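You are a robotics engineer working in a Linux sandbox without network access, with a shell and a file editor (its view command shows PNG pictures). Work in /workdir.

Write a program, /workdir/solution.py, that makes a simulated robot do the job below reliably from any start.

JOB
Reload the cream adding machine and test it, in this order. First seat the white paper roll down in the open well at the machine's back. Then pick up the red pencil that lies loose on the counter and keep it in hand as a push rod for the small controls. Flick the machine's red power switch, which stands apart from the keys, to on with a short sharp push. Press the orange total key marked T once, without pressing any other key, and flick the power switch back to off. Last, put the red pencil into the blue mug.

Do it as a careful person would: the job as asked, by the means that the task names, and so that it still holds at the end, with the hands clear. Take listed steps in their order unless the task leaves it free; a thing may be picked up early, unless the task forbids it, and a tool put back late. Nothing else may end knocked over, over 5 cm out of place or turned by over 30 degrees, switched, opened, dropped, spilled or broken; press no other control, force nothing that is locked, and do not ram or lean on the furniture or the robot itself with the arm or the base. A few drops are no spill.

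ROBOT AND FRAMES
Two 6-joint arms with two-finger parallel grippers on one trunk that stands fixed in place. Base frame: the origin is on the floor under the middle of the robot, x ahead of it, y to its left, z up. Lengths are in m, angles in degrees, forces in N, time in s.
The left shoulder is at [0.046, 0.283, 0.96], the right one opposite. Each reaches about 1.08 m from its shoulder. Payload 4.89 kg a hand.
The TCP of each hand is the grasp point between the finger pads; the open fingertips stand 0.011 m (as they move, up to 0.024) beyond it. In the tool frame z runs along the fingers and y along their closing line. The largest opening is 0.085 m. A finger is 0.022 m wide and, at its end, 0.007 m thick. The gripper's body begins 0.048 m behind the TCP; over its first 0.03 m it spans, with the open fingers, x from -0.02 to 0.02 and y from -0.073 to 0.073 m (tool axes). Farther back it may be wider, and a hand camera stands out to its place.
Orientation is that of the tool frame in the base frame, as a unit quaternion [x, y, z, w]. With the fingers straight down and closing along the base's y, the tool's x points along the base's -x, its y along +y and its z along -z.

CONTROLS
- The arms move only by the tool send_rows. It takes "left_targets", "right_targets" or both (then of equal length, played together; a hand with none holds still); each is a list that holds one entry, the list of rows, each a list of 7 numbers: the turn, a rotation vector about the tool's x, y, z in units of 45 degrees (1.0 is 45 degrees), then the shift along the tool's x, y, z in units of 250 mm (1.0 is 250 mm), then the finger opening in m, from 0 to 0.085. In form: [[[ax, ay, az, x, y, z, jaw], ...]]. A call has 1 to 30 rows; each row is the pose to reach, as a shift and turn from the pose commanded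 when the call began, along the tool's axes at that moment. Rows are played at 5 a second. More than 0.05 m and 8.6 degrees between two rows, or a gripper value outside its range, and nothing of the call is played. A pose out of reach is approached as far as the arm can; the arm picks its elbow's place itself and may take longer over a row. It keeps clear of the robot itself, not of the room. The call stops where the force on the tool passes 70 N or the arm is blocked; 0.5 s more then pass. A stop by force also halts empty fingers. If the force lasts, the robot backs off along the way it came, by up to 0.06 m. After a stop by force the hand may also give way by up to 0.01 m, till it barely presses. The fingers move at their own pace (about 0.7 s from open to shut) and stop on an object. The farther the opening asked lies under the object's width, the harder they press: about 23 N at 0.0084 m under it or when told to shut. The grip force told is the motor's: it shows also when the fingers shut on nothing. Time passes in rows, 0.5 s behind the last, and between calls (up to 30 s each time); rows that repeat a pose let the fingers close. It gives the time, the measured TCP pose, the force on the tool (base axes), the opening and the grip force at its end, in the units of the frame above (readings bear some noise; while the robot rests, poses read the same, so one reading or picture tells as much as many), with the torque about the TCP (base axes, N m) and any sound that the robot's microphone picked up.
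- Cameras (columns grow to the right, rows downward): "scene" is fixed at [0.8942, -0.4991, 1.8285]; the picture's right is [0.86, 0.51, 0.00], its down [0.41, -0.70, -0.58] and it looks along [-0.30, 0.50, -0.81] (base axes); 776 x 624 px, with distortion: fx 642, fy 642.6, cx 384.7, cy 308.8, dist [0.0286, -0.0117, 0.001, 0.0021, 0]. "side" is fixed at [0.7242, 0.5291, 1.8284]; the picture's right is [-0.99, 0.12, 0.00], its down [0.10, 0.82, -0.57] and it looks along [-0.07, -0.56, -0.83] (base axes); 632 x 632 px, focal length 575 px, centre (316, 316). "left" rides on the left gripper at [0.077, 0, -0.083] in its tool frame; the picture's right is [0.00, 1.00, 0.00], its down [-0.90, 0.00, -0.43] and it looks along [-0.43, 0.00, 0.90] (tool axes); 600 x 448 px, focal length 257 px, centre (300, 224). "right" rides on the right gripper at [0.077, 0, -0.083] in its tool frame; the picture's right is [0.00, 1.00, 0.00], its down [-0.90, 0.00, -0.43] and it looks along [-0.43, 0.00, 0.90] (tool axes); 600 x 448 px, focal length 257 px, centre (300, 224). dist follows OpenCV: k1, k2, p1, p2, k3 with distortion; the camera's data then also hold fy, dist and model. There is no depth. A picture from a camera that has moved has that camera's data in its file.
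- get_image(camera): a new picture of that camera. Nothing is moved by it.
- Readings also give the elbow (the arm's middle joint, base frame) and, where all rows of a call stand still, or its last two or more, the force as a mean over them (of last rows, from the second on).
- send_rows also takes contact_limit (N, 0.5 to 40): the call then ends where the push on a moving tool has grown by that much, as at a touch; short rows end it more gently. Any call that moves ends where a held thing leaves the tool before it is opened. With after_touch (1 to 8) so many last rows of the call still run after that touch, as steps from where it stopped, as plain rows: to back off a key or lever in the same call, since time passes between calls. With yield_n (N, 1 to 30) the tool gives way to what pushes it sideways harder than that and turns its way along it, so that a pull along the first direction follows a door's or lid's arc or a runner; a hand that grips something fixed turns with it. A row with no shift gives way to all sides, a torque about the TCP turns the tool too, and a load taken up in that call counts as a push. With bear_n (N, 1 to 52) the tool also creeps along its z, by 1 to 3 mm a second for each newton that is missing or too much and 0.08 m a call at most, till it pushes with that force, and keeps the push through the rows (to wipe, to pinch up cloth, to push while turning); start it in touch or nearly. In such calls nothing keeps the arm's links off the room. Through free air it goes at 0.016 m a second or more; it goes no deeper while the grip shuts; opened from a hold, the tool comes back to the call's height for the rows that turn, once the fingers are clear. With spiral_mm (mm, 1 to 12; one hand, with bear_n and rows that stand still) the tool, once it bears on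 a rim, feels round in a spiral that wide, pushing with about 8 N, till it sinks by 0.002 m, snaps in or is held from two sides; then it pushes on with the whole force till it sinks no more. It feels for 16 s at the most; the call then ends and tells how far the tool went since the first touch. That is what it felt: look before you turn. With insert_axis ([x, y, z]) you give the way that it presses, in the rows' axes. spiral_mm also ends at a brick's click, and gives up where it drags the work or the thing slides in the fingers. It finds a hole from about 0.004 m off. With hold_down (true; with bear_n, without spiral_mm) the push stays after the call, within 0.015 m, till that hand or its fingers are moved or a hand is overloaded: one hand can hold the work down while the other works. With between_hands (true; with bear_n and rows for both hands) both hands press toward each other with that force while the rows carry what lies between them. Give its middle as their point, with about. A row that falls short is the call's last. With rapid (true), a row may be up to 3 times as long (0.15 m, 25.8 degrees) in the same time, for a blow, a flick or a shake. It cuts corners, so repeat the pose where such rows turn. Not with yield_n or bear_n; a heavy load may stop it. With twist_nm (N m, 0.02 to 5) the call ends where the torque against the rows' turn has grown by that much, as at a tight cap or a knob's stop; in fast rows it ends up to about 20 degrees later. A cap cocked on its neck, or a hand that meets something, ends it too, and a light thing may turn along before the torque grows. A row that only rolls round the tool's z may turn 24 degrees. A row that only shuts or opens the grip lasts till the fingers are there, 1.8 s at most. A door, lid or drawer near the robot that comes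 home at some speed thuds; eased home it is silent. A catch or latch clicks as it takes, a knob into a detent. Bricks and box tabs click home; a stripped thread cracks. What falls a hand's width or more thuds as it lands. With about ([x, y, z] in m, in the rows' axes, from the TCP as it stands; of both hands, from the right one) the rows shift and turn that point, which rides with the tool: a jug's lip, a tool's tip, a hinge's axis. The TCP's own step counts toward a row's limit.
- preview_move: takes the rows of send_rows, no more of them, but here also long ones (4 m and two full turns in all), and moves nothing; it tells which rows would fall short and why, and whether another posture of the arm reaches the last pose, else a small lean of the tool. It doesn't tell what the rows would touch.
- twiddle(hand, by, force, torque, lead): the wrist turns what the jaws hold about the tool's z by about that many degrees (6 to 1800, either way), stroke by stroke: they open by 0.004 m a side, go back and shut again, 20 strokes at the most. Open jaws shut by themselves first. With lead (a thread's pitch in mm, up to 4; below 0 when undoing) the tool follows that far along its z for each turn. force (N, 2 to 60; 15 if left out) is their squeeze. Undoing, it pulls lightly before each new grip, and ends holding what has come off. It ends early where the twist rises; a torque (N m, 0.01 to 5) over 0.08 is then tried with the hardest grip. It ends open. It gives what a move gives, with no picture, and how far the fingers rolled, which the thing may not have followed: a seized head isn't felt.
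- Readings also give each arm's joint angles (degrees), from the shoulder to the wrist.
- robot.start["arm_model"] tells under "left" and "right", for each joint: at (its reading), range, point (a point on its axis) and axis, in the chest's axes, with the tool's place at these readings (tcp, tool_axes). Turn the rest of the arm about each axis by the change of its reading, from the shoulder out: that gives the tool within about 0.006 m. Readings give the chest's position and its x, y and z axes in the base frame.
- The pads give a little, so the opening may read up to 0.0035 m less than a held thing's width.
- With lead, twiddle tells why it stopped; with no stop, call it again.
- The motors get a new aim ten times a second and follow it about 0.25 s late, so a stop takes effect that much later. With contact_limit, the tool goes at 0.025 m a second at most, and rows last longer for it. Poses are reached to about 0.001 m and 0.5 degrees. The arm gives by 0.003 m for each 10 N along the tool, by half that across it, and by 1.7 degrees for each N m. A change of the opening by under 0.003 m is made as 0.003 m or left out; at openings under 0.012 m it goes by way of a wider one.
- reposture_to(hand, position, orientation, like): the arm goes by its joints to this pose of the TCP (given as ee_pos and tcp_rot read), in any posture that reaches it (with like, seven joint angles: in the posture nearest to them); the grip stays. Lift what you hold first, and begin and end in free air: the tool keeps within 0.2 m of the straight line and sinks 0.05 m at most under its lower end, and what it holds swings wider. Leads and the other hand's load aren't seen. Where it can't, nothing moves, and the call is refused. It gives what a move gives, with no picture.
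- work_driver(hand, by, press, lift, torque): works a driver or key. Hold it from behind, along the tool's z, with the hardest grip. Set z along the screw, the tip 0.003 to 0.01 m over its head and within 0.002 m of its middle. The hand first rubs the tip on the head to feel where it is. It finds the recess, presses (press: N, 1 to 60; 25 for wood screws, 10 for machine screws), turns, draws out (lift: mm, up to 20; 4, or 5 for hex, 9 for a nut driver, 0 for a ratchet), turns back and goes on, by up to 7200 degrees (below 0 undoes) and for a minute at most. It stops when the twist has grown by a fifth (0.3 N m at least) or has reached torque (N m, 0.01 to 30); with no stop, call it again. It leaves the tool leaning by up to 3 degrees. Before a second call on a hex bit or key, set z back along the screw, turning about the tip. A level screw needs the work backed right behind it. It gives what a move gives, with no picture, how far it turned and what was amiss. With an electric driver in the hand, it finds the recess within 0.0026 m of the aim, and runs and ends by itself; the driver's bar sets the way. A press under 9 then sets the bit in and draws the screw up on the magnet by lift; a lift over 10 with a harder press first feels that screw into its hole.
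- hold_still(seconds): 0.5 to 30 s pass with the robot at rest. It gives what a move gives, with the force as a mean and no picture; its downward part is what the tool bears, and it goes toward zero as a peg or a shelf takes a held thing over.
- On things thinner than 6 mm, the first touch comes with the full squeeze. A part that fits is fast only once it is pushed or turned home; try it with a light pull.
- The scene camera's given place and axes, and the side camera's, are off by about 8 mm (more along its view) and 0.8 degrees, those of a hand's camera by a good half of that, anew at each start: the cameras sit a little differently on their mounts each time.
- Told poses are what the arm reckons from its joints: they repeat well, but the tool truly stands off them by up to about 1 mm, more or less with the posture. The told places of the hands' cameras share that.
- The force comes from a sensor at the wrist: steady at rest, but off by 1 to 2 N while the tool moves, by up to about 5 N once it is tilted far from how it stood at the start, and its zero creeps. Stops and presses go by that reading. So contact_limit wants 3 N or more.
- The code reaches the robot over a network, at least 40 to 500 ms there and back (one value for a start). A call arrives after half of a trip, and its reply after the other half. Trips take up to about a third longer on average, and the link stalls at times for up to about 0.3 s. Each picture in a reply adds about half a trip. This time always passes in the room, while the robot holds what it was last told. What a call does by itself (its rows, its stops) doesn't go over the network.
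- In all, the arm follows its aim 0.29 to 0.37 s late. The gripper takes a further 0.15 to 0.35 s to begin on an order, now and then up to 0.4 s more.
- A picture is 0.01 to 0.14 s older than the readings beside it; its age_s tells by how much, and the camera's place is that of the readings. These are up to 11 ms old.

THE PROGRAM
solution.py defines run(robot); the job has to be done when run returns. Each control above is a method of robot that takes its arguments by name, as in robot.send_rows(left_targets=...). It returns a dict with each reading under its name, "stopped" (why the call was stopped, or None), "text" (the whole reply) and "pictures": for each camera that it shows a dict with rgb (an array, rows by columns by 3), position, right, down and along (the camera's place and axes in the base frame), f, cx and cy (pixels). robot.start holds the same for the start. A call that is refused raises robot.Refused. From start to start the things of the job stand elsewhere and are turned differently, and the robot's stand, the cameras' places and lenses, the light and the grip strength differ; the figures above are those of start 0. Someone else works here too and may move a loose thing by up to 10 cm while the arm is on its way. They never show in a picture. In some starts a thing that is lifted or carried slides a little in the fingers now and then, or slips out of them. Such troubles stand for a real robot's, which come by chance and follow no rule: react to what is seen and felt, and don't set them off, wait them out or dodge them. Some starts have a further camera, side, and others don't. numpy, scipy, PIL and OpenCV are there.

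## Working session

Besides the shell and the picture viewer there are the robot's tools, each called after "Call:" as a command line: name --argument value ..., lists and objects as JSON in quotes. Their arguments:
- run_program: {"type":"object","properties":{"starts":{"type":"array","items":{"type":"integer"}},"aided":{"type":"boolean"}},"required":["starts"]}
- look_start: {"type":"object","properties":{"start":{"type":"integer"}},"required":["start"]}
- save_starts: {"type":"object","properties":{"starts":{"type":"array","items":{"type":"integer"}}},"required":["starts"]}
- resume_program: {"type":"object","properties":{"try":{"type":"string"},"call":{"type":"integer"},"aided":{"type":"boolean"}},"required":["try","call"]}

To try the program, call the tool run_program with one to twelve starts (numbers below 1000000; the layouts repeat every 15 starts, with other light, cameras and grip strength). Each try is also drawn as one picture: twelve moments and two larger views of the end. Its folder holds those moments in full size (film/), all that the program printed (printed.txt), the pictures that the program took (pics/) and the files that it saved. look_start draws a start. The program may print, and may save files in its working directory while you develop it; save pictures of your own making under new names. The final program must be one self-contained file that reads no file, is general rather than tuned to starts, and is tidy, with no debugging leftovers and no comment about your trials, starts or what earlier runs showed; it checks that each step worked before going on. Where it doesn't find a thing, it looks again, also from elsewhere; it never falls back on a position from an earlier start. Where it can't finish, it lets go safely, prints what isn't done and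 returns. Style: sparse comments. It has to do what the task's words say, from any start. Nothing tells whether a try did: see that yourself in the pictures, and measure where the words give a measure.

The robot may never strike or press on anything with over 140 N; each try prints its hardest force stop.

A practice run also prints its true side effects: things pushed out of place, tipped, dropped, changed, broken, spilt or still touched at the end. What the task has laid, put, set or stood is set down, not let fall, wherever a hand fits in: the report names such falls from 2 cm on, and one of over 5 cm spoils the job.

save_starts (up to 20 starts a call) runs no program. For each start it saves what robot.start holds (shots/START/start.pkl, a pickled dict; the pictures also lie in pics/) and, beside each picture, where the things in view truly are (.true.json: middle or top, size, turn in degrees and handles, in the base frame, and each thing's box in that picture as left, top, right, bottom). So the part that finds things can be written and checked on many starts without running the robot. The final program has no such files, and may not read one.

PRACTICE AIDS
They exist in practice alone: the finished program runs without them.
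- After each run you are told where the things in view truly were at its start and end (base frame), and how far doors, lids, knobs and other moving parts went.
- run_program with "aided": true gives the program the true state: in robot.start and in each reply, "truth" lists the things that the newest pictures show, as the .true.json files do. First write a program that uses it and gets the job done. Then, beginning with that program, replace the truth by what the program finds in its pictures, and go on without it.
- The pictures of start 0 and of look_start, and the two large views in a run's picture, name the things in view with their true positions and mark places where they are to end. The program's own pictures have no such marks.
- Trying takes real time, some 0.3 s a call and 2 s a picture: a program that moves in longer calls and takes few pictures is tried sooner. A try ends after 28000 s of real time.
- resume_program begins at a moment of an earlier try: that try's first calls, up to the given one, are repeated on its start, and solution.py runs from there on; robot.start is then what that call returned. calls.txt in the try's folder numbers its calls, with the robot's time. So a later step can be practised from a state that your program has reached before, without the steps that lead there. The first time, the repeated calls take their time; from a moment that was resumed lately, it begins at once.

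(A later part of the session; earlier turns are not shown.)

```bash
cd /workdir; cat src/e_job.py | head -430
```

```text
# ---------------------------------------------------------------- the job

Grasp = namedtuple("Grasp", "arm end at p R")


class Job:
    def __init__(self, robot):
        self.robot = robot
        self.left, self.right = Arm(robot, "left"), Arm(robot, "right")
        self.fixed = {c: np.zeros(6) for c in ("scene", "side") if c in robot.start["pictures"]}
        self.machine = self.mug = None
        self.clear = 1.15
        self.core_r = CORE_R
        self.roll_place = self.pencil_place = None
        self.end = self.tip = self.way = None  # the pencil's end on the camera's side of the hand, in tool axes
        self.pressed = False

    # ---- looking about

    def look_at(self, arm, target, yaw, slant, distance, roll=0):
        arm.travel(*arm.viewpoint(target, yaw, slant, distance, roll), self.clear)
        return arm.look()

    def park(self, arm):
        if np.linalg.norm(arm.p - arm.rest) > 0.01:
            arm.travel(arm.rest, tool(), self.clear)

    def other(self, arm):
        return self.left if arm is self.right else self.right

    def fixed_views(self):
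        return [View(self.robot.get_image(camera=c)["pictures"][c], mount) for c, mount in self.fixed.items()]

    def surveys(self, arm):
        """Ever new views of the counter: the fixed cameras first, then the hand's from several places."""
        yield self.fixed_views()
        sign = 1 if arm is self.left else -1
        for y, yaw in ((0.2, -10), (0.0, -30), (0.3, 30), (-0.15, -60), (0.1, -90)):
            try:
                yield [self.look_at(arm, self.machine.at((0.03, sign * y, COUNTER_Z)), sign * yaw, 40, 0.4)]
            except Blocked:
                continue
        self.park(arm)
        yield self.fixed_views()

    def area(self, height):
        """Middle and half size of the part of the counter that is searched, at a height over it."""
        return self.machine.at((0.08, 0, COUNTER_Z + height)), (0.30, 0.62)

    # ---- the machine

    def spot_machine(self):
        pictures = list(self.robot.start["pictures"].values())
        for arm, y in ((None, 0), (self.left, 0.3), (self.left, 0.0), (self.right, -0.3)):
            if arm:
                pictures = [self.look_at(arm, np.array([0.8, y, 0.9]), 0, 35, 0.45).pic] + [
                    v.pic for v in self.fixed_views()]
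            views = [View(pic) for pic in pictures]
            for z, yaws in ((0.92, range(-20, 21, 5)), (0.92, range(-180, 180, 6)), (0.8, range(-40, 41, 5)),
                            (1.04, range(-40, 41, 5))):
                found = [find_pad(v, np.array([0.8, 0, z]), (0.4, 0.7), yaws, 0.002) for v in views]
                best = max(found, key=lambda f: f[0])
                if best[0] > 0.52:
                    good = [(v, m.at(PAD_MIDDLE)) for v, (score, m) in zip(views, found) if score > 0.52]
                    middle, miss = triangulate(*zip(*good)) if len(good) > 1 else (None, 1.0)
                    machine = best[1]
                    return Machine([*(middle - machine.A @ PAD_MIDDLE), machine.pose[3]]) if miss < 0.03 else machine
        raise Unfinished("the adding machine wasn't found")

    def survey_machine(self):
        """Finds the machine, and by its keypad corrects the places of all cameras."""
        machine, sights = self.spot_machine(), []
        self.clear = machine.o[2] + 0.14
        plans = {self.left: [(0, 20, 0.25, 0), (-80, 30, 0.2, 0), (-25, 42, 0.2, 0), (5, 15, 0.21, 180)],
                 self.right: [(45, 15, 0.21, 180), (10, 35, 0.2, 0), (45, 40, 0.2, 0), (85, 35, 0.2, 0)]}

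        def enough(arm):
            return sum(sight[0] == arm.name for sight in sights) >= 3

        for turn in (0, 12, 24):
            for arm, poses in plans.items():
                for yaw, slant, distance, roll in () if enough(arm) else poses:
                    view = self.look_at(arm, machine.at(PAD_MIDDLE), yaw + turn, slant, distance + turn / 600, roll)
                    seen = read_pad(view, machine, 0.05, 6) or read_pad(view, machine, 0.12, 30)
                    dbg("pad", arm.name, seen and len(seen[0]))  #D
                    if seen and len(seen[0]) > 10:
                        sights.append((arm.name, view.pic, *seen[:2]))
                        machine = seen[2]
                self.park(arm)
            while len(sights) > 3:
                fitted, mounts, misfits = calibrate(sights, machine)
                dbg("cal", fitted.pose, mounts["left"] * 1e3, mounts["right"] * 1e3, np.round(misfits, 1))  #D
                if max(misfits) < 2.0:
                    break
                del sights[np.argmax(misfits)]
            if enough(self.left) and enough(self.right):
                break
        else:
            raise Unfinished("the views of the keypad don't agree")
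        self.machine = fitted
        self.left.mount, self.right.mount = mounts["left"], mounts["right"]
        self.clear = self.machine.o[2] + 0.14
        middle = self.machine.at(PAD_MIDDLE)
        for camera in self.fixed:
            view = View(self.robot.start["pictures"][camera])
            score, seen = find_pad(view, middle, (0.12, 0.12), [self.machine.yaw], 0.0015)
            if score > 0.5:
                self.fixed[camera] = np.r_[view.R.T @ (middle - seen.at(PAD_MIDDLE)), 0, 0, 0]

    def follow_machine(self, view):
        """Takes up a shift of the machine; tells whether the view shows the keypad."""
        seen = track_machine(view, self.machine) or track_machine(view, self.machine, 0.12, 30)
        dbg("follow", seen and (seen.pose - self.machine.pose) * 1e3)  #D
        if seen and (np.linalg.norm(seen.at(PAD_MIDDLE) - self.machine.at(PAD_MIDDLE)) > 0.002
                     or abs(seen.yaw - self.machine.yaw) > 1.0):
            self.machine = seen
        return seen is not None

    def check_machine(self, arm):
        sign = 1 if arm is self.left else -1
        for yaw, slant in ((-85, 40), (-60, 35), (-90, 50)):
            if self.follow_machine(self.look_at(arm, self.machine.at(PAD_MIDDLE), sign * yaw, slant, 0.28)):
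                return
        raise Unfinished("the keypad isn't in sight any more")

    def bumps(self, p, R, opening, margin):
        """How many points of a hand's outline come within margin of the machine or the mug."""
        P = p + hull(opening) @ R.T
        hit = self.machine.covers(P, margin) & (P[:, 2] < self.machine.top(P, margin) + margin)
        if self.mug is not None:
            hit |= (np.linalg.norm((P - self.mug)[:, :2], axis=1) < MUG_R + margin) & (P[:, 2] < self.mug[2] + margin)
        return hit.sum()

    def wrist_clear(self, arm, p, R):
        """Whether the arm reaches a pose with its wrist clear of the counter and the mug."""
        q = arm.chain.solve(p, R)
        if q is None:
            return False
        P = arm.chain.wrist(q)
        gap = P[:, 2] - self.machine.counter - MUG_H
        if self.mug is not None:
            beside = np.linalg.norm((P - self.mug)[:, :2], axis=1) - MUG_R - 0.02
            gap = np.hypot(np.maximum(gap, 0), np.maximum(beside, 0))
        return gap.min() > WRIST_R + 0.02 and P[:, 2].min() > self.machine.counter + WRIST_R + 0.02

    # ---- the roll

    def inspect_upright(self, guess):
        """The middle and axis of a standing roll, from two close views of its top; or None."""
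        for _ in range(3):
            views, points = [], []
            for yaw, slant, roll in ((-25, 28, 0), (20, 0, 180)):
                view = self.look_at(self.left, guess, yaw, slant, 0.2, roll)
                score, top = find_core(view, guess, (0.14, 0.14))
                seen = measure_core(view, top) if score > 0.45 else None
                dbg("core", round(score, 2), seen)  #D
                if not seen:
                    return None
                guess = seen[0]
                views.append(view)
                points.append(guess)
            top, miss = triangulate(views, points)
            radius = seen[1] * np.linalg.norm(top - view.c) / np.linalg.norm(guess - view.c)
            dbg("roll top", top, miss, radius)  #D
            if miss < 0.002 and abs(radius / CORE_R - 1) < 0.07 and top[2] > self.machine.counter + 0.8 * ROLL_H:
                self.core_r = radius
                return top - ROLL_H / 2 * UP, UP
        return None

    def inspect_lying(self, guess):
        """The middle and axis of a roll on its side, from a close view of one end; or None."""
        guess = level(guess, self.machine.counter + ROLL_R)
        for yaw in (-80, -35, 10, 50, -120):
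            try:
                view = self.look_at(self.left, guess, yaw, 48, 0.25)
            except Blocked:
                continue
            score, end = find_core(view, guess, (0.16, 0.16))
            ways = [heading(bearing(view.c - end) + turn) for turn in range(-60, 61, 3)] if score > 0.35 else []
            fits = [(measure_core(view, end, np.c_[np.cross(UP, out), UP, out]), out) for out in ways]
            fits = [(seen, out) for seen, out in fits if seen and seen[2] < 0.0004]
            dbg("lying", round(score, 2), end, len(fits))  #D
            if fits:
                (end, radius, _), out = min(fits, key=lambda f: f[0][2])
                end = view.c + (end - view.c) * self.core_r / radius
                rest = (self.machine.at(WELL)[2] if self.machine.covers(end) else self.machine.counter) + ROLL_R
                dbg("lying end", end, bearing(out), rest)  #D
                if end[2] < rest + 0.012:
                    return view.onto(end, rest) - ROLL_H / 2 * out, out
                if self.machine.covers(end):
                    return end - ROLL_H / 2 * out, out
        return None

    def inspect_roll(self, guess):
        try:
            return self.inspect_upright(guess) or self.inspect_lying(guess)
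        except Blocked:
            return None

    def find_roll(self):
        for views in self.surveys(self.left):
            for score, guess in sorted((find_core(v, *self.area(ROLL_H), 0.0015) for v in views), key=lambda f: -f[0]):
                roll = self.inspect_roll(guess) if score > 0.4 else None
                if roll:
                    return roll
        raise Unfinished("the paper roll wasn't found")

    def seated(self, middle):
        off = self.machine.local(middle) - WELL - ROLL_R * UP
        return abs(off[0]) < 0.012 and abs(off[1]) < 0.05 and abs(off[2]) < 0.006

    def roll_grasp(self, middle, axis, skip):
        """A pose that grips a standing roll round its top, or a lying one by its ends."""
        arm, found = self.left, []
        if axis is UP:
            turns = [tool(yaw, 38, 180) for yaw in (20, 35, 10, 50, 65, 80, 0, -10)]
        else:
            turns = [tool(bearing(axis) + side, tilt, roll)
                     for tilt in (0, 15, 30, 42) for side in (-90, 90) for roll in (180, 0)]
        for R in turns:
            p = middle + (0.0105 * UP - 0.008 * R[:, 2] if axis is UP else -0.016 * R[:, 2])
            joints = [arm.chain.solve(x, R) for x in (p, p - 0.07 * R[:, 2], p + 0.06 * UP)]
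            if (all(q is not None and (axis is not UP or q[-1] < 0) for q in joints)
                    and not self.bumps(p, R, 0.08, 0.003)):
                found.append((p, R))
        if not found:
            raise Unfinished("there is no room to grip the roll")
        return found[skip % len(found)]

    def take_roll(self, middle, axis, skip):
        """Grips the roll; returns its middle in tool axes, or None where it has to be looked for anew."""
        arm = self.left
        p, R = self.roll_grasp(middle, axis, skip)
        arm.jaw = 0.08
        arm.travel(p - 0.07 * R[:, 2], R, self.clear)
        for back in (0.035, 0.0):
            if axis is UP:
                seen = measure_core(arm.look(), middle + ROLL_H / 2 * UP)
                shift = seen[0] - ROLL_H / 2 * UP - middle if seen else UP
                dbg("approach", shift * 1e3)  #D
                if np.linalg.norm(shift) > 0.004:
                    return None
                middle, p = middle + shift, p + shift
            if arm.move(p - back * R[:, 2], R, 0.005, guard=4):
                return None
        arm.grip(ROLL_H - 0.007)
        if abs(arm.width - ROLL_H) > 0.006:
            return None
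        arm.holding, self.roll_place = "roll", (arm.p, R)
        return arm.R.T @ (middle - arm.p) * (1, 0, 1)

    def roll_in_hand(self, held):
        """Where the standing roll's middle is in tool axes, after any slide."""
        arm = self.left
        view, guess = arm.look(), arm.p + arm.R @ held + ROLL_H / 2 * UP
        seen = measure_core(view, guess) or measure_core(view, find_core(view, guess, (0.05, 0.05))[1])
        if not seen:
            return held
        top = view.c + (seen[0] - view.c) * self.core_r / seen[1]
        dbg("in hand", (top - guess) * 1e3, seen[2] * 1e3)  #D
        return arm.R.T @ (top - ROLL_H / 2 * UP - arm.p)

    def lower_roll(self, held, upright):
        """Carries the held roll to the machine's side, over the rim and down to the well's floor."""
        arm = self.left

        def bottom():
            return self.machine.local(arm.p + arm.R @ held - ROLL_R * UP)

        def pose(local, yaw):
            R = tool(self.machine.yaw + yaw, 38, 180)
            return self.machine.at(local) + ROLL_R * UP - R @ held, R

        def yaw_for(points, yaws):
            for yaw in yaws:
                if all(arm.reaches(*pose(x, yaw)) for x in points):
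                    return yaw
            raise Unfinished("the well is out of reach")

        start, beside = bottom(), np.array([WELL[0] + 0.004, BODY[3] + ROLL_R + 0.03, COUNTER_Z + 0.02])
        if not upright or self.machine.covers(self.machine.at(np.linspace(start, beside, 20)), ROLL_R + 0.012).any():
            beside[2] = HUMP_Z + 0.02
        outer = yaw_for([beside, level(beside, 0.05)], (12, 18, 24, 30))
        inner = yaw_for([WELL - 0.01 * UP, level(WELL, 0.05)], (12, 18, 24) if upright else (0, 2, 4, 6, 8))
        arm.move(arm.p + max(beside[2] - start[2], 0.015) * UP, step=0.01)
        arm.move(*pose(beside, outer), 0.025)
        self.follow_machine(self.right.look())
        self.park(self.right)
        held = self.roll_in_hand(held) if upright else held
        height = max(beside[2], WELL_RIM + 0.012)
        arm.move(*pose(level(beside, height), outer), 0.015)
        if arm.move(*pose((beside[0], WELL[1], height), inner), 0.008, guard=6):
            arm.move(arm.p + 0.03 * UP, step=0.01)
            arm.move(*pose((beside[0], WELL[1], height + 0.03), inner), 0.01)
        held = self.roll_in_hand(held) if upright else held
        above = min(bottom()[2], HUMP_Z)
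        for shift in (0, 0.004, -0.004, 0.008, -0.008, 0.013, -0.013):
            target = WELL + (shift, 0, 0)
            arm.move(*pose(level(target, above), inner), 0.005)
            if not arm.move(*pose(target - 0.006 * UP, inner), 0.002, guard=5):
                arm.move(arm.p - 0.012 * UP, step=0.002, guard=5)
            dbg("down", shift, bottom() * 1e3, arm.force)  #D
            if bottom()[2] < WELL[2] + 0.012:
                return
            above = max(bottom()[2], WELL_RIM) + 0.005
            arm.nudge([0.004 * UP])
        raise Unfinished("the roll doesn't go down into the well")

    def withdraw(self, arm, opening):
        arm.grip(opening)
        back = arm.p - 0.05 * arm.R[:, 2]
        arm.move(arm.above(back, arm.R, back[2] + 0.02), step=0.02)

    def seat_roll(self):
        roll, misses = None, 0
        for _ in range(8):
            middle, axis = roll or self.find_roll()
            if self.seated(middle):
                self.park(self.left)
                return
            if self.machine.local(middle)[1] > BODY[3] + 0.06:
                self.check_machine(self.right)
            guess, held = middle + ROLL_H / 2 * UP, None
            try:
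                held = self.take_roll(middle, axis, misses)
                if held is not None:
                    self.lower_roll(held, axis is UP)
                    guess = self.machine.at(WELL + ROLL_H * UP)
            except Lost:
                print("The roll slipped out of the fingers; looking for it again.")
                guess = level(self.left.p, guess[2])
            self.withdraw(self.left, 0.085)
            self.park(self.right)
            if self.machine.covers(guess, 0.08):
                self.check_machine(self.left)
            roll = self.inspect_roll(guess)
            misses += held is None and roll is not None and np.linalg.norm(roll[0] - middle) < 0.005
        raise Unfinished("the roll isn't seated")

    # ---- taking the pencil

    def inspect_pencil(self, guess):
        """The ends of the pencil's red part, the eraser's first, and two close views that agree on them; or None."""
        lying, sights, blind = self.machine.counter + PENCIL_R, [], 0
        arm, sign = (self.left, -1) if guess[1] > self.machine.o[1] else (self.right, 1)
        self.park(self.other(arm))
        for yaw, slant in ((75, 30), (10, 20), (45, 42), (100, 20), (-25, 35), (60, 12)):
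            try:
                view = self.look_at(arm, guess, sign * yaw, slant, 0.27)
            except Blocked:
                continue
            rods = find_rods(view, guess, (0.2, 0.2), 0.0008)[:2]
            blind += not rods
            if blind > 1 and not sights:
                return None
            for rod, (other, before) in product(rods, sights[::-1]):
                before = before if (before[0] - before[1]) @ (rod[0] - rod[1]) > 0 else before[::-1]
                ends, misses = zip(*(triangulate((other, view), (before[k], rod[k])) for k in (0, 1)))
                ends = np.array(ends)
                dbg("pencil", ends.ravel(), np.array(misses) * 1e3, np.linalg.norm(ends[0] - ends[1]))  #D
                if (max(misses) < 0.003 and abs(np.linalg.norm(ends[0] - ends[1]) - PAINT_L) < 0.008
                        and ends[:, 2].min() > lying - 0.008 and abs(ends[0, 2] - ends[1, 2]) < 0.08):
                    if np.abs(ends[:, 2] - lying).max() < 0.006:
                        ends = view.onto(rod, lying)
                    return eraser_first(view, ends), [other, view]
            sights += [(view, rod) for rod in rods]
            guess = rods[0].mean(0) if rods else guess
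        return None

    def find_pencil(self):
        middle, span = self.area(PENCIL_R)
        for views in self.surveys(self.right):
            spots = [(i, k, rod.mean(0)) for i, v in enumerate(views)
                     for k, rod in enumerate(find_rods(v, middle, span, 0.0015)[:4])]
            spots.sort(key=lambda s: (-sum(np.linalg.norm(s[2] - t[2]) < 0.04 for t in spots if t[0] != s[0]),
                                      s[1] + 5 * np.linalg.norm(s[2] - self.machine.o)))
            for _, _, guess in spots[:3]:
                seen = self.inspect_pencil(guess)
                if seen:
                    return seen[0], seen[1] + views
            self.park(self.left)
        raise Unfinished("the pencil wasn't found")

    def unproven(self, P, views, near):
        """Which points no view shows to be in free air, by bare counter or the known machine behind them."""
        free = P[:, 2] > self.machine.counter + 0.11
        round_it = np.array([level(near, self.machine.counter) + ring(r, 24) for r in (0.015, 0.03, 0.05)])
        for view in views:
            wood = np.median(tones(view.sample(round_it))[..., 1:], (0, 1))
            colour = view.sample(P[None])[0]
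            bare = (tones(colour)[:, 1:] > wood - (0.1, 0.15)).all(1) & (colour.max(1) > 40)
            free |= bare | self.machine.covers(view.onto(P, self.machine.o[2]))
        return ~free

    def pencil_grasp(self, ends, views, refused, arms):
        """The best grip near either end of the lying pencil that one of the hands reaches."""
        options, outline = [], hull(0.02)
        corners = np.array([(x, y, FINGERTIP) for x in (-0.01, 0.01) for y in (-0.015, 0.015)])
        for end, lever, pitch, lean in product((0, 1), (0.05, 0.036, 0.062, 0.078),
                                               (0, 6, -6, 12, -12, 20, -20, -28, -36), (0, 4, -4)):
            way = unit(ends[end] - ends[1 - end])
            at = ends[end] + (BARE_L[end] - lever) * way
            R = tool(bearing(-way)) @ rot(EYE[1], np.radians(pitch)) @ rot(EYE[0], np.radians(lean))
            p = at - 0.016 * R[:, 2]
            tips = p + corners @ R.T
            p[2] += max(0, (self.machine.top(tips) - tips[:, 2]).max())
            bite = at[2] - (p + corners @ R.T)[:, 2].min()
            cost = (60 * abs(lever - 0.05) + 0.15 * abs(pitch) + 0.5 * abs(lean) + 3000 * max(0, 0.0032 - bite)
                    + 5 * self.bumps(p + 0.0045 * UP, R, 0.02, 0.004)
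                    + 0.4 * self.unproven(p + outline[16:] * (1.15, 1.15, 1) @ R.T, views, at).sum())
            options += [(cost + (arm is self.right) + 0.5 * (end == (arm is self.right))
                         + 2 * sum(g.end == end and np.linalg.norm(g.at - at) < 0.02 for g in refused),
                         Grasp(arm, end, at, p, R)) for arm in arms if bite > 0.002]
        for cost, grasp in sorted(options, key=lambda o: o[0]):
            if all(grasp.arm.reaches(grasp.p + z * UP, grasp.R) for z in (-0.004, 0.05)):
                dbg("grasp", round(cost, 1), grasp.arm.name, grasp.end, grasp.p, grasp.R[:, 2])  #D
                return grasp
        raise Unfinished("the pencil is out of reach")

    def pencil_offset(self, arm, at, end):
        """How far sideways the pencil's near end lies from where it was seen, or None where it is gone."""
        way, side = unit(end - at), unit(np.cross(UP, end - at))
        im, P = arm.look().patch(end, (-0.03, 0.012), (-0.012, 0.012), 0.0004, np.c_[way, side, UP])
        red = cv2.GaussianBlur(redness(im), (0, 0), 1.0)
        paint = red > (np.percentile(red, 90) + np.percentile(red, 30)) / 2
        rows = np.flatnonzero(paint.sum(1) > 10)
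        if np.percentile(red, 90) < 0.45 or len(rows) < 40 or rows[0] > 2:
            return None
```

```bash
cd /workdir; sed -n 430,830p src/e_job.py; cat src/z_debug.py src/y_fault.py src/fault.sh dbg.sh
```

```text
            return None
        last = rows[np.flatnonzero(np.diff(np.r_[rows, 999]) > 2)[0]]
        sideways = (P[:last + 1][paint[:last + 1]].mean(0) - end) @ side
        return sideways * side if abs((P[last, 0] - end) @ way) < 0.008 and abs(sideways) < 0.005 else None

    def close_on_pencil(self, arm, end, tip, way, lift=0.0):
        arm.jaw = 0.0
        arm.nudge([lift * UP] * 6)
        if 0.003 < arm.width < 0.012:
            arm.holding = "pencil"
            self.end, self.tip, self.way = end, arm.R.T @ (tip - arm.p), arm.R.T @ way
        return arm.holding

    def grip_pencil(self, ends, grasp):
        """One attempt at the planned grip; tells whether the pencil is in hand."""
        arm, end, at, p, R = grasp
        seen, way = ends[end], unit(ends[end] - at)
        self.park(self.other(arm))
        arm.jaw = 0.02
        arm.travel(arm.above(p + 0.05 * UP, R, p[2] + 0.08), R, self.clear)
        for height in (0.028, 0.008):
            offset = self.pencil_offset(arm, at, seen)
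            dbg("offset", offset is not None and offset * 1e3)  #D
            if offset is None:
                return False
            p, at, seen = p + offset, at + offset, seen + offset
            if arm.move(p + height * UP, R, 0.005, guard=4):
                return False
        on_counter = at[2] < self.machine.counter + 0.01
        touched = arm.move(p - 0.005 * on_counter * UP, R, 0.001, guard=3)
        dbg("touch", touched, (arm.p - p) * 1e3)  #D
        if on_counter or self.pencil_place is None:
            self.pencil_place = ends
        return arm.p[2] < p[2] + 0.005 and self.close_on_pencil(arm, end, seen + BARE_L[end] * way, way, 0.0003 * touched)

    def take_pencil(self):
        """Picks the pencil up with either hand, and returns that hand."""
        refused, seen = [], None
        self.park(self.left)
        self.park(self.right)
        self.mug = self.spot_mug(self.fixed_views())
        if self.mug is None:
            self.mug = self.find_mug()
            self.park(self.left)
        for _ in range(8):
            ends, views = seen or self.find_pencil()
            grasp = self.pencil_grasp(ends, views, refused, (self.left, self.right))
            arm = grasp.arm
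            if self.grip_pencil(ends, grasp):
                arm.move(arm.above(arm.p, arm.R, arm.p[2] + 0.045), step=0.012)
                return arm
            arm.grip(0.02)
            arm.move(arm.above(arm.p, arm.R, self.clear), step=0.02)
            arm.jaw = 0.085
            seen = self.inspect_pencil(ends.mean(0))
            if seen and np.abs(seen[0] - ends).max() < 0.004:
                refused.append(grasp)
        raise Unfinished("the pencil can't be picked up")

    def lay_down(self, arm):
        """Sets what the hand holds back where it was taken."""
        p, R = self.roll_place if arm.holding == "roll" else self.pencil_grasp(self.pencil_place, [], [], [arm])[3:]
        arm.travel(p + 0.04 * UP, R, self.clear + 0.06, 0.025)
        arm.move(p - 0.003 * UP, R, 0.002, guard=4)
        self.withdraw(arm, min(0.085, arm.width + 0.02))

    # ---- getting the pencil deep between the right hand's pads

    def skew(self):
        return np.degrees(np.arctan2(self.way[2], self.way[0]))

    def depth(self):
        return self.tip[2] - self.tip[0] * self.way[2] / self.way[0]

    def well_held(self):
        return (self.right.holding and abs(self.tip[0] - LEVER) < 0.013 and abs(self.depth() - GRIP_DEPTH) < 0.006
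                and -3 < self.skew() < 24)

    def gauge_pencil(self, arm, view):
        """Measures how the pencil sits in a hand's fingers; tells whether the other hand's view shows it."""
        seen = find_held_pencil(view, arm.look(), arm.p, arm.R, self.depth())
        if seen:
            self.tip, self.way = seen[0] + BARE_L[self.end] * seen[1], seen[1]
        dbg("held", arm.name, seen and "%.1f %.1f %.1f" % (self.tip[0] * 1e3, self.depth() * 1e3, self.skew()), arm.width)  #D
        return seen is not None

    def beside_pencil(self, arm, way, skew):
        """A hand's turn for a hand-over, with its camera toward way; the hands lean apart round the pencil."""
        lean = -12 if arm is self.right else -60
        return (tool(bearing(-way), np.degrees(np.arcsin(-way[2])))
                @ rot(EYE[0], np.radians(lean)) @ rot(EYE[1], np.radians(skew)))

    def taking_pose(self, taker, p, R):
        """The free end of the pencil in a hand at (p, R), its way, and the other hand's pose to take it there."""
        tip, way = p + R @ (self.tip - PENCIL_L * self.way), -R @ self.way
        lever = np.clip(PENCIL_L - self.tip[0] - 0.068, 0.025, LEVER)
        turn = self.beside_pencil(taker, way, 10 if taker is self.right else -10)
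        return tip, way, tip - lever * way - GRIP_DEPTH * turn[:, 2], turn

    def giving_pose(self, giver):
        taker = self.other(giver)
        for x, y, z, rise in product((0.01, -0.02, -0.05), (-0.12, -0.15, -0.08), (0.11, 0.13), (0.2, 0.35, 0.5)):
            way = unit(heading(45) + rise * UP) * (1 if giver is self.left else -1)
            R = self.beside_pencil(giver, way, self.skew())
            p = self.machine.at((x, y, z)) + PENCIL_L / 2 * way - R @ self.tip
            hands = [(giver, p, R), (taker, *self.taking_pose(taker, p, R)[2:])]
            if all(not self.bumps(at, turn, 0.04, 0.01) and self.wrist_clear(arm, at, turn)
                   and arm.reaches(at - 0.075 * turn[:, 2], turn) for arm, at, turn in hands):
                return p, R
        raise Unfinished("there is no room to pass the pencil between the hands")

    def pass_pencil(self, giver):
        taker = self.other(giver)
        p, R = self.giving_pose(giver)
        giver.travel(p, R, self.clear if np.linalg.norm(giver.p - p) > 0.06 else 0, 0.025)
        taker.jaw = 0.06
        for back in (0.06, 0.045, 0.065):
            _, _, p, R = self.taking_pose(taker, giver.p, giver.R)
            taker.travel(p - back * R[:, 2], R, self.clear if np.linalg.norm(taker.p - p) > 0.12 else 0)
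            if self.gauge_pencil(giver, taker.look()):
                break
        tip, way, p, R = self.taking_pose(taker, giver.p, giver.R)
        taker.jaw = 0.035
        taker.move(p - 0.035 * R[:, 2], R, 0.01)
        taken = not taker.move(p, R, 0.005, guard=4) and self.close_on_pencil(taker, 1 - self.end, tip, way)
        dbg("pass", giver.name, taken, giver.width, taker.width, taker.force)  #D
        free = giver if taken else taker
        free.grip(0.035)
        free.move(free.p - 0.065 * free.R[:, 2], step=0.02)

    def secure_pencil(self):
        for _ in range(7):
            if self.well_held():
                return
            self.pass_pencil(next((arm for arm in (self.left, self.right) if arm.holding), None) or self.take_pencil())
        raise Unfinished("the pencil can't be gripped well")

    # ---- working the controls

    def watch_controls(self):
        self.left.jaw = 0.085
        self.left.travel(*self.left.viewpoint(self.machine.at((0.04, 0, 0.03)), self.machine.yaw - 78, 58, 0.28),
                         self.clear)

    def rod_pose(self, points, slopes):
        """The hand's turn that holds the pencil at the first of the slopes that is clear at all points of its tip."""
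        for slope in slopes:
            for yaw in (0, -12, 12):
                R = tool(self.machine.yaw + yaw, slope - self.skew())
                places = [self.machine.at(x) - R @ self.tip for x in points]
                if all(self.wrist_clear(self.right, p, R) and not self.bumps(p, R, 0.008, 0.004)
                       and (p + hull(0.008) @ R.T)[:, 2].min() > self.machine.counter + 0.01 for p in places):
                    return R
        raise Unfinished("there is no room to work the controls")

    def hover(self, point, R):
        """Brings the pencil's tip over a point (machine axes), with the wrist kept high on the way."""
        arm = self.right
        target = self.machine.at(point)
        if np.linalg.norm(arm.p + arm.R @ self.tip - target) > 0.15 or angle_between(arm.R, R) > 35:
            arm.travel(target - R @ self.tip, R, self.clear - 0.04, 0.025)
            return
        tip = arm.p + arm.R @ self.tip
        tip[2] = max(tip[2], target[2])
        if R[2, 2] < arm.R[2, 2] - 0.03:
            arm.move(tip - R @ self.tip, R, 0.02)
        elif R[2, 2] > arm.R[2, 2] + 0.03:
            arm.move(target - arm.R @ self.tip, step=0.02)
        arm.move(target - R @ self.tip, R, 0.02)

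    def poise(self, start, end, slopes):
        """Brings the pencil's tip to start (machine axes), turned so that it can go on to end."""
        arm, height = self.right, 0.04
        for _ in range(10):
            if not self.well_held():
                self.secure_pencil()
                self.watch_controls()
                self.hover(level(start, height), tool(self.machine.yaw, 45))
            self.watch_controls()
            view = self.left.look()
            self.follow_machine(view)
            score, rim = find_mug(view, self.mug, (0.12, 0.12), 0.004)
            dbg("mug in view", round(score, 2), (rim - self.mug) * 1e3)  #D
            self.mug = rim if score > 0.45 else self.mug
            if not self.gauge_pencil(arm, view):
                height += 0.008
                self.hover(level(start, height), tool(self.machine.yaw, 42))
                continue
            if not self.well_held():
                continue
            R = self.rod_pose([start, end], slopes)
            off = self.machine.local(arm.p + arm.R @ self.tip) - start
            if np.linalg.norm(off) < 0.0016 and angle_between(arm.R, R) < 3:
                return
            if np.linalg.norm(off[:2]) > 0.01 or angle_between(arm.R, R) > 6:
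                self.hover(level(start, 0.035), R)
            arm.move(self.machine.at(start) - R @ self.tip, R, 0.01)
        raise Unfinished("the pencil's tip can't be made out")

    def switch_is(self, on):
        for yaw, slant in ((None, None), (-95, 45), (-65, 35)):
            if yaw is None:
                self.watch_controls()
                view = self.left.look()
            else:
                view = self.look_at(self.left, self.machine.at(SWITCH), self.machine.yaw + yaw, slant, 0.32)
            seen = track_machine(view, self.machine) or track_machine(view, self.machine, 0.12, 30)
            travel = seen and switch_travel(view, seen)
            dbg("switch", travel)  #D
            if travel is not None:
                return abs(travel - on) < 0.15
        raise Unfinished("the switch isn't in sight")

    def flick(self, on):
        arm, sign = self.right, -1 if on else 1
        if self.switch_is(on):
            return
        for attempt in range(4):
            stop = SWITCH[1] - SWITCH_THROW * on - sign * (SWITCH_HALF + PENCIL_R)
            end = np.array([SWITCH[0] - 0.003, stop + sign * 0.001 * (2 + attempt), -0.0018])
            stroke = np.array([0, sign * 0.045, -0.015])
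            self.poise(end - stroke, end, (58, 54, 62, 50, 66))
            back = stroke + (0, -sign * 0.007, 0.002)
            arm.nudge([self.machine.A @ s for s in (stroke, stroke, back, back + 0.035 * UP)], rapid=True)
            if self.switch_is(on):
                return
        raise Unfinished("the switch doesn't move")

    def press_total(self):
        """Presses in short steps, only ever downward, till the key has clicked and is down."""
        if self.pressed:
            return
        arm, key = self.right, np.array([-0.002, 0, 0])
        self.poise(key + 0.008 * UP, key - 0.004 * UP, (68, 63, 58, 53, 48))
        clicks, beyond = arm.clicks, 0
        try:
            arm.nudge([-0.004 * UP] * 3)
            rest = arm.force[2]
            for _ in range(14):
                beyond += arm.clicks > clicks
                arm.nudge([-0.001 * UP] * 2)
                dbg("key", arm.clicks - clicks, round(arm.force[2] - rest, 1), round(self.machine.local(arm.p + arm.R @ self.tip)[2] * 1e3, 1))  #D
                if beyond > 1 or arm.force[2] - rest > (5 if arm.clicks > clicks else 10):
                    break
            arm.nudge([0.015 * UP, 0.035 * UP])
        finally:
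            self.pressed = arm.clicks > clicks
        if not self.pressed:
            raise Unfinished("the total key didn't click")

    # ---- the mug

    def spot_mug(self, views):
        found = [find_mug(view, *self.area(MUG_H), 0.006) for view in views]
        score, rim = max(found, key=lambda f: f[0], default=(0, None))
        dbg("spot mug", round(score, 2), rim)  #D
        return rim if score > 0.25 else None

    def watch_mug(self, guess):
        """The middle of the mug's rim as the left hand sees it from beside, or None."""
        for yaw, slant in ((-75, 50), (-55, 45), (-90, 58)):
            view = self.look_at(self.left, guess - 0.01 * UP, yaw, slant, 0.37)
            score, rim = find_mug(view, guess, (0.15, 0.15), 0.003)
            dbg("mug", round(score, 2), rim)  #D
            if score > 0.25:
                return rim
        return None

    def find_mug(self):
        for views in self.surveys(self.left):
            guess = self.spot_mug(views)
            rim = None if guess is None else self.watch_mug(guess)
            if rim is not None:
                return rim
        raise Unfinished("the mug wasn't found")

    def in_mug(self, view):
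        """Whether a red rod leans out of the mug."""
        out = ring(1.0, 120)
        low, high = self.mug - 0.025 * out - (MUG_H - 0.008) * UP, self.mug + (MUG_R - 0.008) * out
        P = high[:, None] + np.linspace(0.0, 0.5, 30)[None, :, None] * (high - low)[:, None]
        side = np.cross(P - view.c, (high - low)[:, None])
        side /= np.linalg.norm(side, axis=-1, keepdims=True)
        red = np.array([redness(view.sample(P + d * side)) for d in np.arange(-0.016, 0.0161, 0.002)])
        ridge = red[4:-4] - np.maximum(red[:-8], red[8:])
        dbg("in mug", np.median(ridge, -1).max())  #D
        return np.median(ridge, -1).max() > 0.18

    def mug_poses(self):
        """The hand's turn and its places with the pencil's long end over the mug and on its floor."""
        arm, low = self.right, self.tip - PENCIL_L * self.way
        for yaw in (35, 20, 50, 5, 65, -15, -35):
            R = tool(yaw, 66 + self.skew(), 180)
            over = self.mug + 0.025 * UP - R @ low
            inside = self.mug - 0.017 * heading(yaw) - (MUG_H - 0.009) * UP - R @ low
            if all(arm.reaches(p, R) for p in (over, over + 0.03 * UP, inside - 0.015 * UP, inside - 0.07 * R[:, 2])):
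                return R, over, inside
        raise Unfinished("the mug is out of reach")

    def stow_pencil(self):
        """Turns the pencil's long end down, stands it on the mug's floor and lets go."""
        arm = self.right
        if not self.well_held():
            self.secure_pencil()
            self.watch_controls()
        if arm.R[2, 0] < 0.5:
            turning = self.machine.at((-0.01, -0.14, 0.13))
            arm.travel(turning, tool(20, 10), turning[2], 0.025)
            arm.move(turning, tool(bearing(self.mug_poses()[0][:, 2]), 10, 180))
        for attempt in range(7):
            R, over, inside = self.mug_poses()
            if attempt and np.linalg.norm(arm.p - over) < 0.004 and angle_between(arm.R, R) < 4:
                break
            if attempt and self.mug[1] > arm.p[1] + 0.04:
                self.watch_mug(self.mug)
            arm.travel(over, R, over[2] + (0.03 if np.linalg.norm(arm.p - over) > 0.03 else 0), 0.025)
            rim = self.watch_mug(self.mug)
            self.gauge_pencil(arm, self.left.look())
            self.mug = self.find_mug() if rim is None else rim
        else:
            raise Unfinished("the pencil can't be brought over the mug")
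        touched = arm.move(inside + 0.012 * UP, R, 0.005, guard=3) or arm.move(inside - 0.015 * UP, R, 0.0015, guard=3)
        dbg("stow", touched, (arm.p - inside) * 1e3)  #D
        if arm.p[2] > inside[2] + 0.02:
            arm.move(over, R, 0.01)
            raise Unfinished("the pencil doesn't go down into the mug")
        arm.grip(0.03)
        arm.move(arm.p - 0.07 * R[:, 2], step=0.02)

    def pencil_in_mug(self):
        self.park(self.right)
        rim = self.watch_mug(self.mug)
        self.mug = self.mug if rim is None else rim
        return self.in_mug(self.left.look()) or self.in_mug(self.look_at(self.left, self.mug, -45, 40, 0.3))

    def put_pencil_away(self):
        if self.left.holding or self.right.holding or not self.pencil_in_mug():
            self.stow_pencil()
            if not self.pencil_in_mug():
                raise Unfinished("the pencil isn't in the mug")

    # ---- the whole

    def recover(self):
        """Back to a state from which any step can begin anew."""
        if self.left.holding == "roll":
            self.lay_down(self.left)
        for arm in sorted((self.left, self.right), key=lambda a: bool(a.holding)):
            if not arm.holding and np.linalg.norm(self.left.p - self.right.p) < 0.1:
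                self.withdraw(arm, 0.035)
            arm.move(arm.above(arm.p, arm.R, self.clear), step=0.02)
            if not arm.holding:
                arm.jaw = 0.085
                self.park(arm)

    def attempt(self, step):
        troubles = 0
        for k in range(8):
            try:
                if k:
                    self.recover()
                return step()
            except Lost as thing:
                print(f"The {thing} is out of the fingers; looking for it again.")
            except Unfinished as trouble:
                troubles += 1
                if troubles > 3:
                    raise
                print(f"Trying again: {trouble}.")
        raise Unfinished("things don't stay in the fingers")

    def let_go(self):
        for arm in (self.left, self.right):
            for action in (self.lay_down, self.park) if arm.holding else (self.park,):
                try:
                    action(arm)
                except (Unfinished, Lost, self.robot.Refused) as trouble:
                    print(f"The {arm.name} hand isn't put away: {trouble}")


def run(robot):
    job = Job(robot)
    steps = [("find the adding machine", job.survey_machine),
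             ("seat the roll", job.seat_roll),
             ("switch on", lambda: job.flick(True)),
             ("press the total key", job.press_total),
             ("switch off", lambda: job.flick(False)),
             ("put the pencil into the mug", job.put_pencil_away)]
    for k, (_, step) in enumerate(steps):
        try:
            dbg("==", steps[k][0])  #D
            job.attempt(step)
        except (Unfinished, robot.Refused) as trouble:
            print(f"Stopped: {trouble}. Not done: {', '.join(name for name, _ in steps[k:])}.")
            break
    else:
        print("The job is done.")
    job.let_go()


import pickle, traceback, time
np.set_printoptions(precision=4, suppress=True, linewidth=220)
_LOG, _TXT, _T = [], [], {}
def dbg(*a):
    s = ' '.join(str(np.round(x, 4) if isinstance(x, (float, np.ndarray)) else x) for x in a)
    _TXT.append(s)
class _Spy:
    def __init__(self, robot):
        self._r = robot; self.start = robot.start; self.Refused = robot.Refused; self.n = 0; self.s = {k: v for k, v in robot.start.items() if k not in ('pictures', 'arm_model')}
    def __getattr__(self, name):
        f = getattr(self._r, name)
        def g(**kw):
            t0 = time.time(); r = f(**kw); _T[name] = _T.get(name, 0) + time.time() - t0; self.n += 1; self.s.update({k: v for k, v in r.items() if k not in ('pictures', 'arm_model')})
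            extra = [l[:160] for l in r.get('text','').split('\n') if l.startswith(('heard', 'left hand', 'right hand'))]
            if r.get('stopped') or extra: _TXT.append(f"  [{self.n} t={r.get('t')}] {str(r.get('stopped'))[:110]} {extra}")
            if name == 'get_image':
                _TXT.append(f"  [{self.n}] pic {len(_LOG)} {kw['camera']}")
                _LOG.append(dict(cam=kw['camera'], pic=r['pictures'][kw['camera']], s=dict(self.s)))
            return r
        return g
_run = run
def run(robot):
    try:
        _run(_Spy(robot))
    except Exception:
        print(traceback.format_exc()[-900:])
    finally:
        dbg('time', {k: round(v) for k, v in _T.items()}, 'cpu', round(time.process_time()))
        pickle.dump(_LOG, open('log.pkl', 'wb')); open('dbg.txt', 'w').write('\n'.join(_TXT) + '\n')

_send = Arm.send
_F = {}
def _faulty(self, steps, **options):
    if 'n' not in _F:
        rng = np.random.default_rng(int(abs(self.robot.start['pictures']['scene']['position'][0]) * 1e6) + SEED)
        _F.update(n=int(rng.integers(*WINDOW)), frac=rng.uniform(0.2, 0.9))
    moving = len(steps) > 1 and np.linalg.norm(steps[-1][0]) > 0.002
    if self.holding == FAULT and moving and _F['n'] >= 0:
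        _F['n'] -= 1
        if _F['n'] < 0:
            k = max(1, int(len(steps) * _F['frac']))
            _send(self, steps[:k], **options)
            print('INJECT', self.name, self.p.round(3), self.R[:, 2].round(2))
            jaw, held = self.jaw, self.holding
            self.holding, self.jaw = None, self.width + 0.008
            _send(self, [(np.zeros(3), np.zeros(3))] * 6)
            self.jaw = jaw
            _send(self, [(np.zeros(3), np.zeros(3))] * 5)
            self.holding = held
            return _send(self, [(np.zeros(3), np.zeros(3))])
    return _send(self, steps, **options)
Arm.send = _faulty
#!/bin/bash
# fault.sh thing lo hi seed
cd /workdir/src; ./build.sh >/dev/null; echo "FAULT, WINDOW, SEED = '$1', ($2, $3), $4" >> ../solution.py; cat y_fault.py >> ../solution.py; python3 -m py_compile ../solution.py
#!/bin/bash
# usage: dbg.sh run [from-pattern]
f=$(ls -d /workdir/runs/$1 | head -1)/dbg.txt
sed -n "/${2:-^cal}/,\$p" $f | awk '/^  \[[0-9]+\] pic/{p=p" p"$3; next} {print (p?p" ":"") $0; p=""}' | sed 's/the force on the tool changed by as much as was asked.*/touch/; s/array//g; s/np.float64//g; s/  */ /g' | cut -c1-${3:-170}
```

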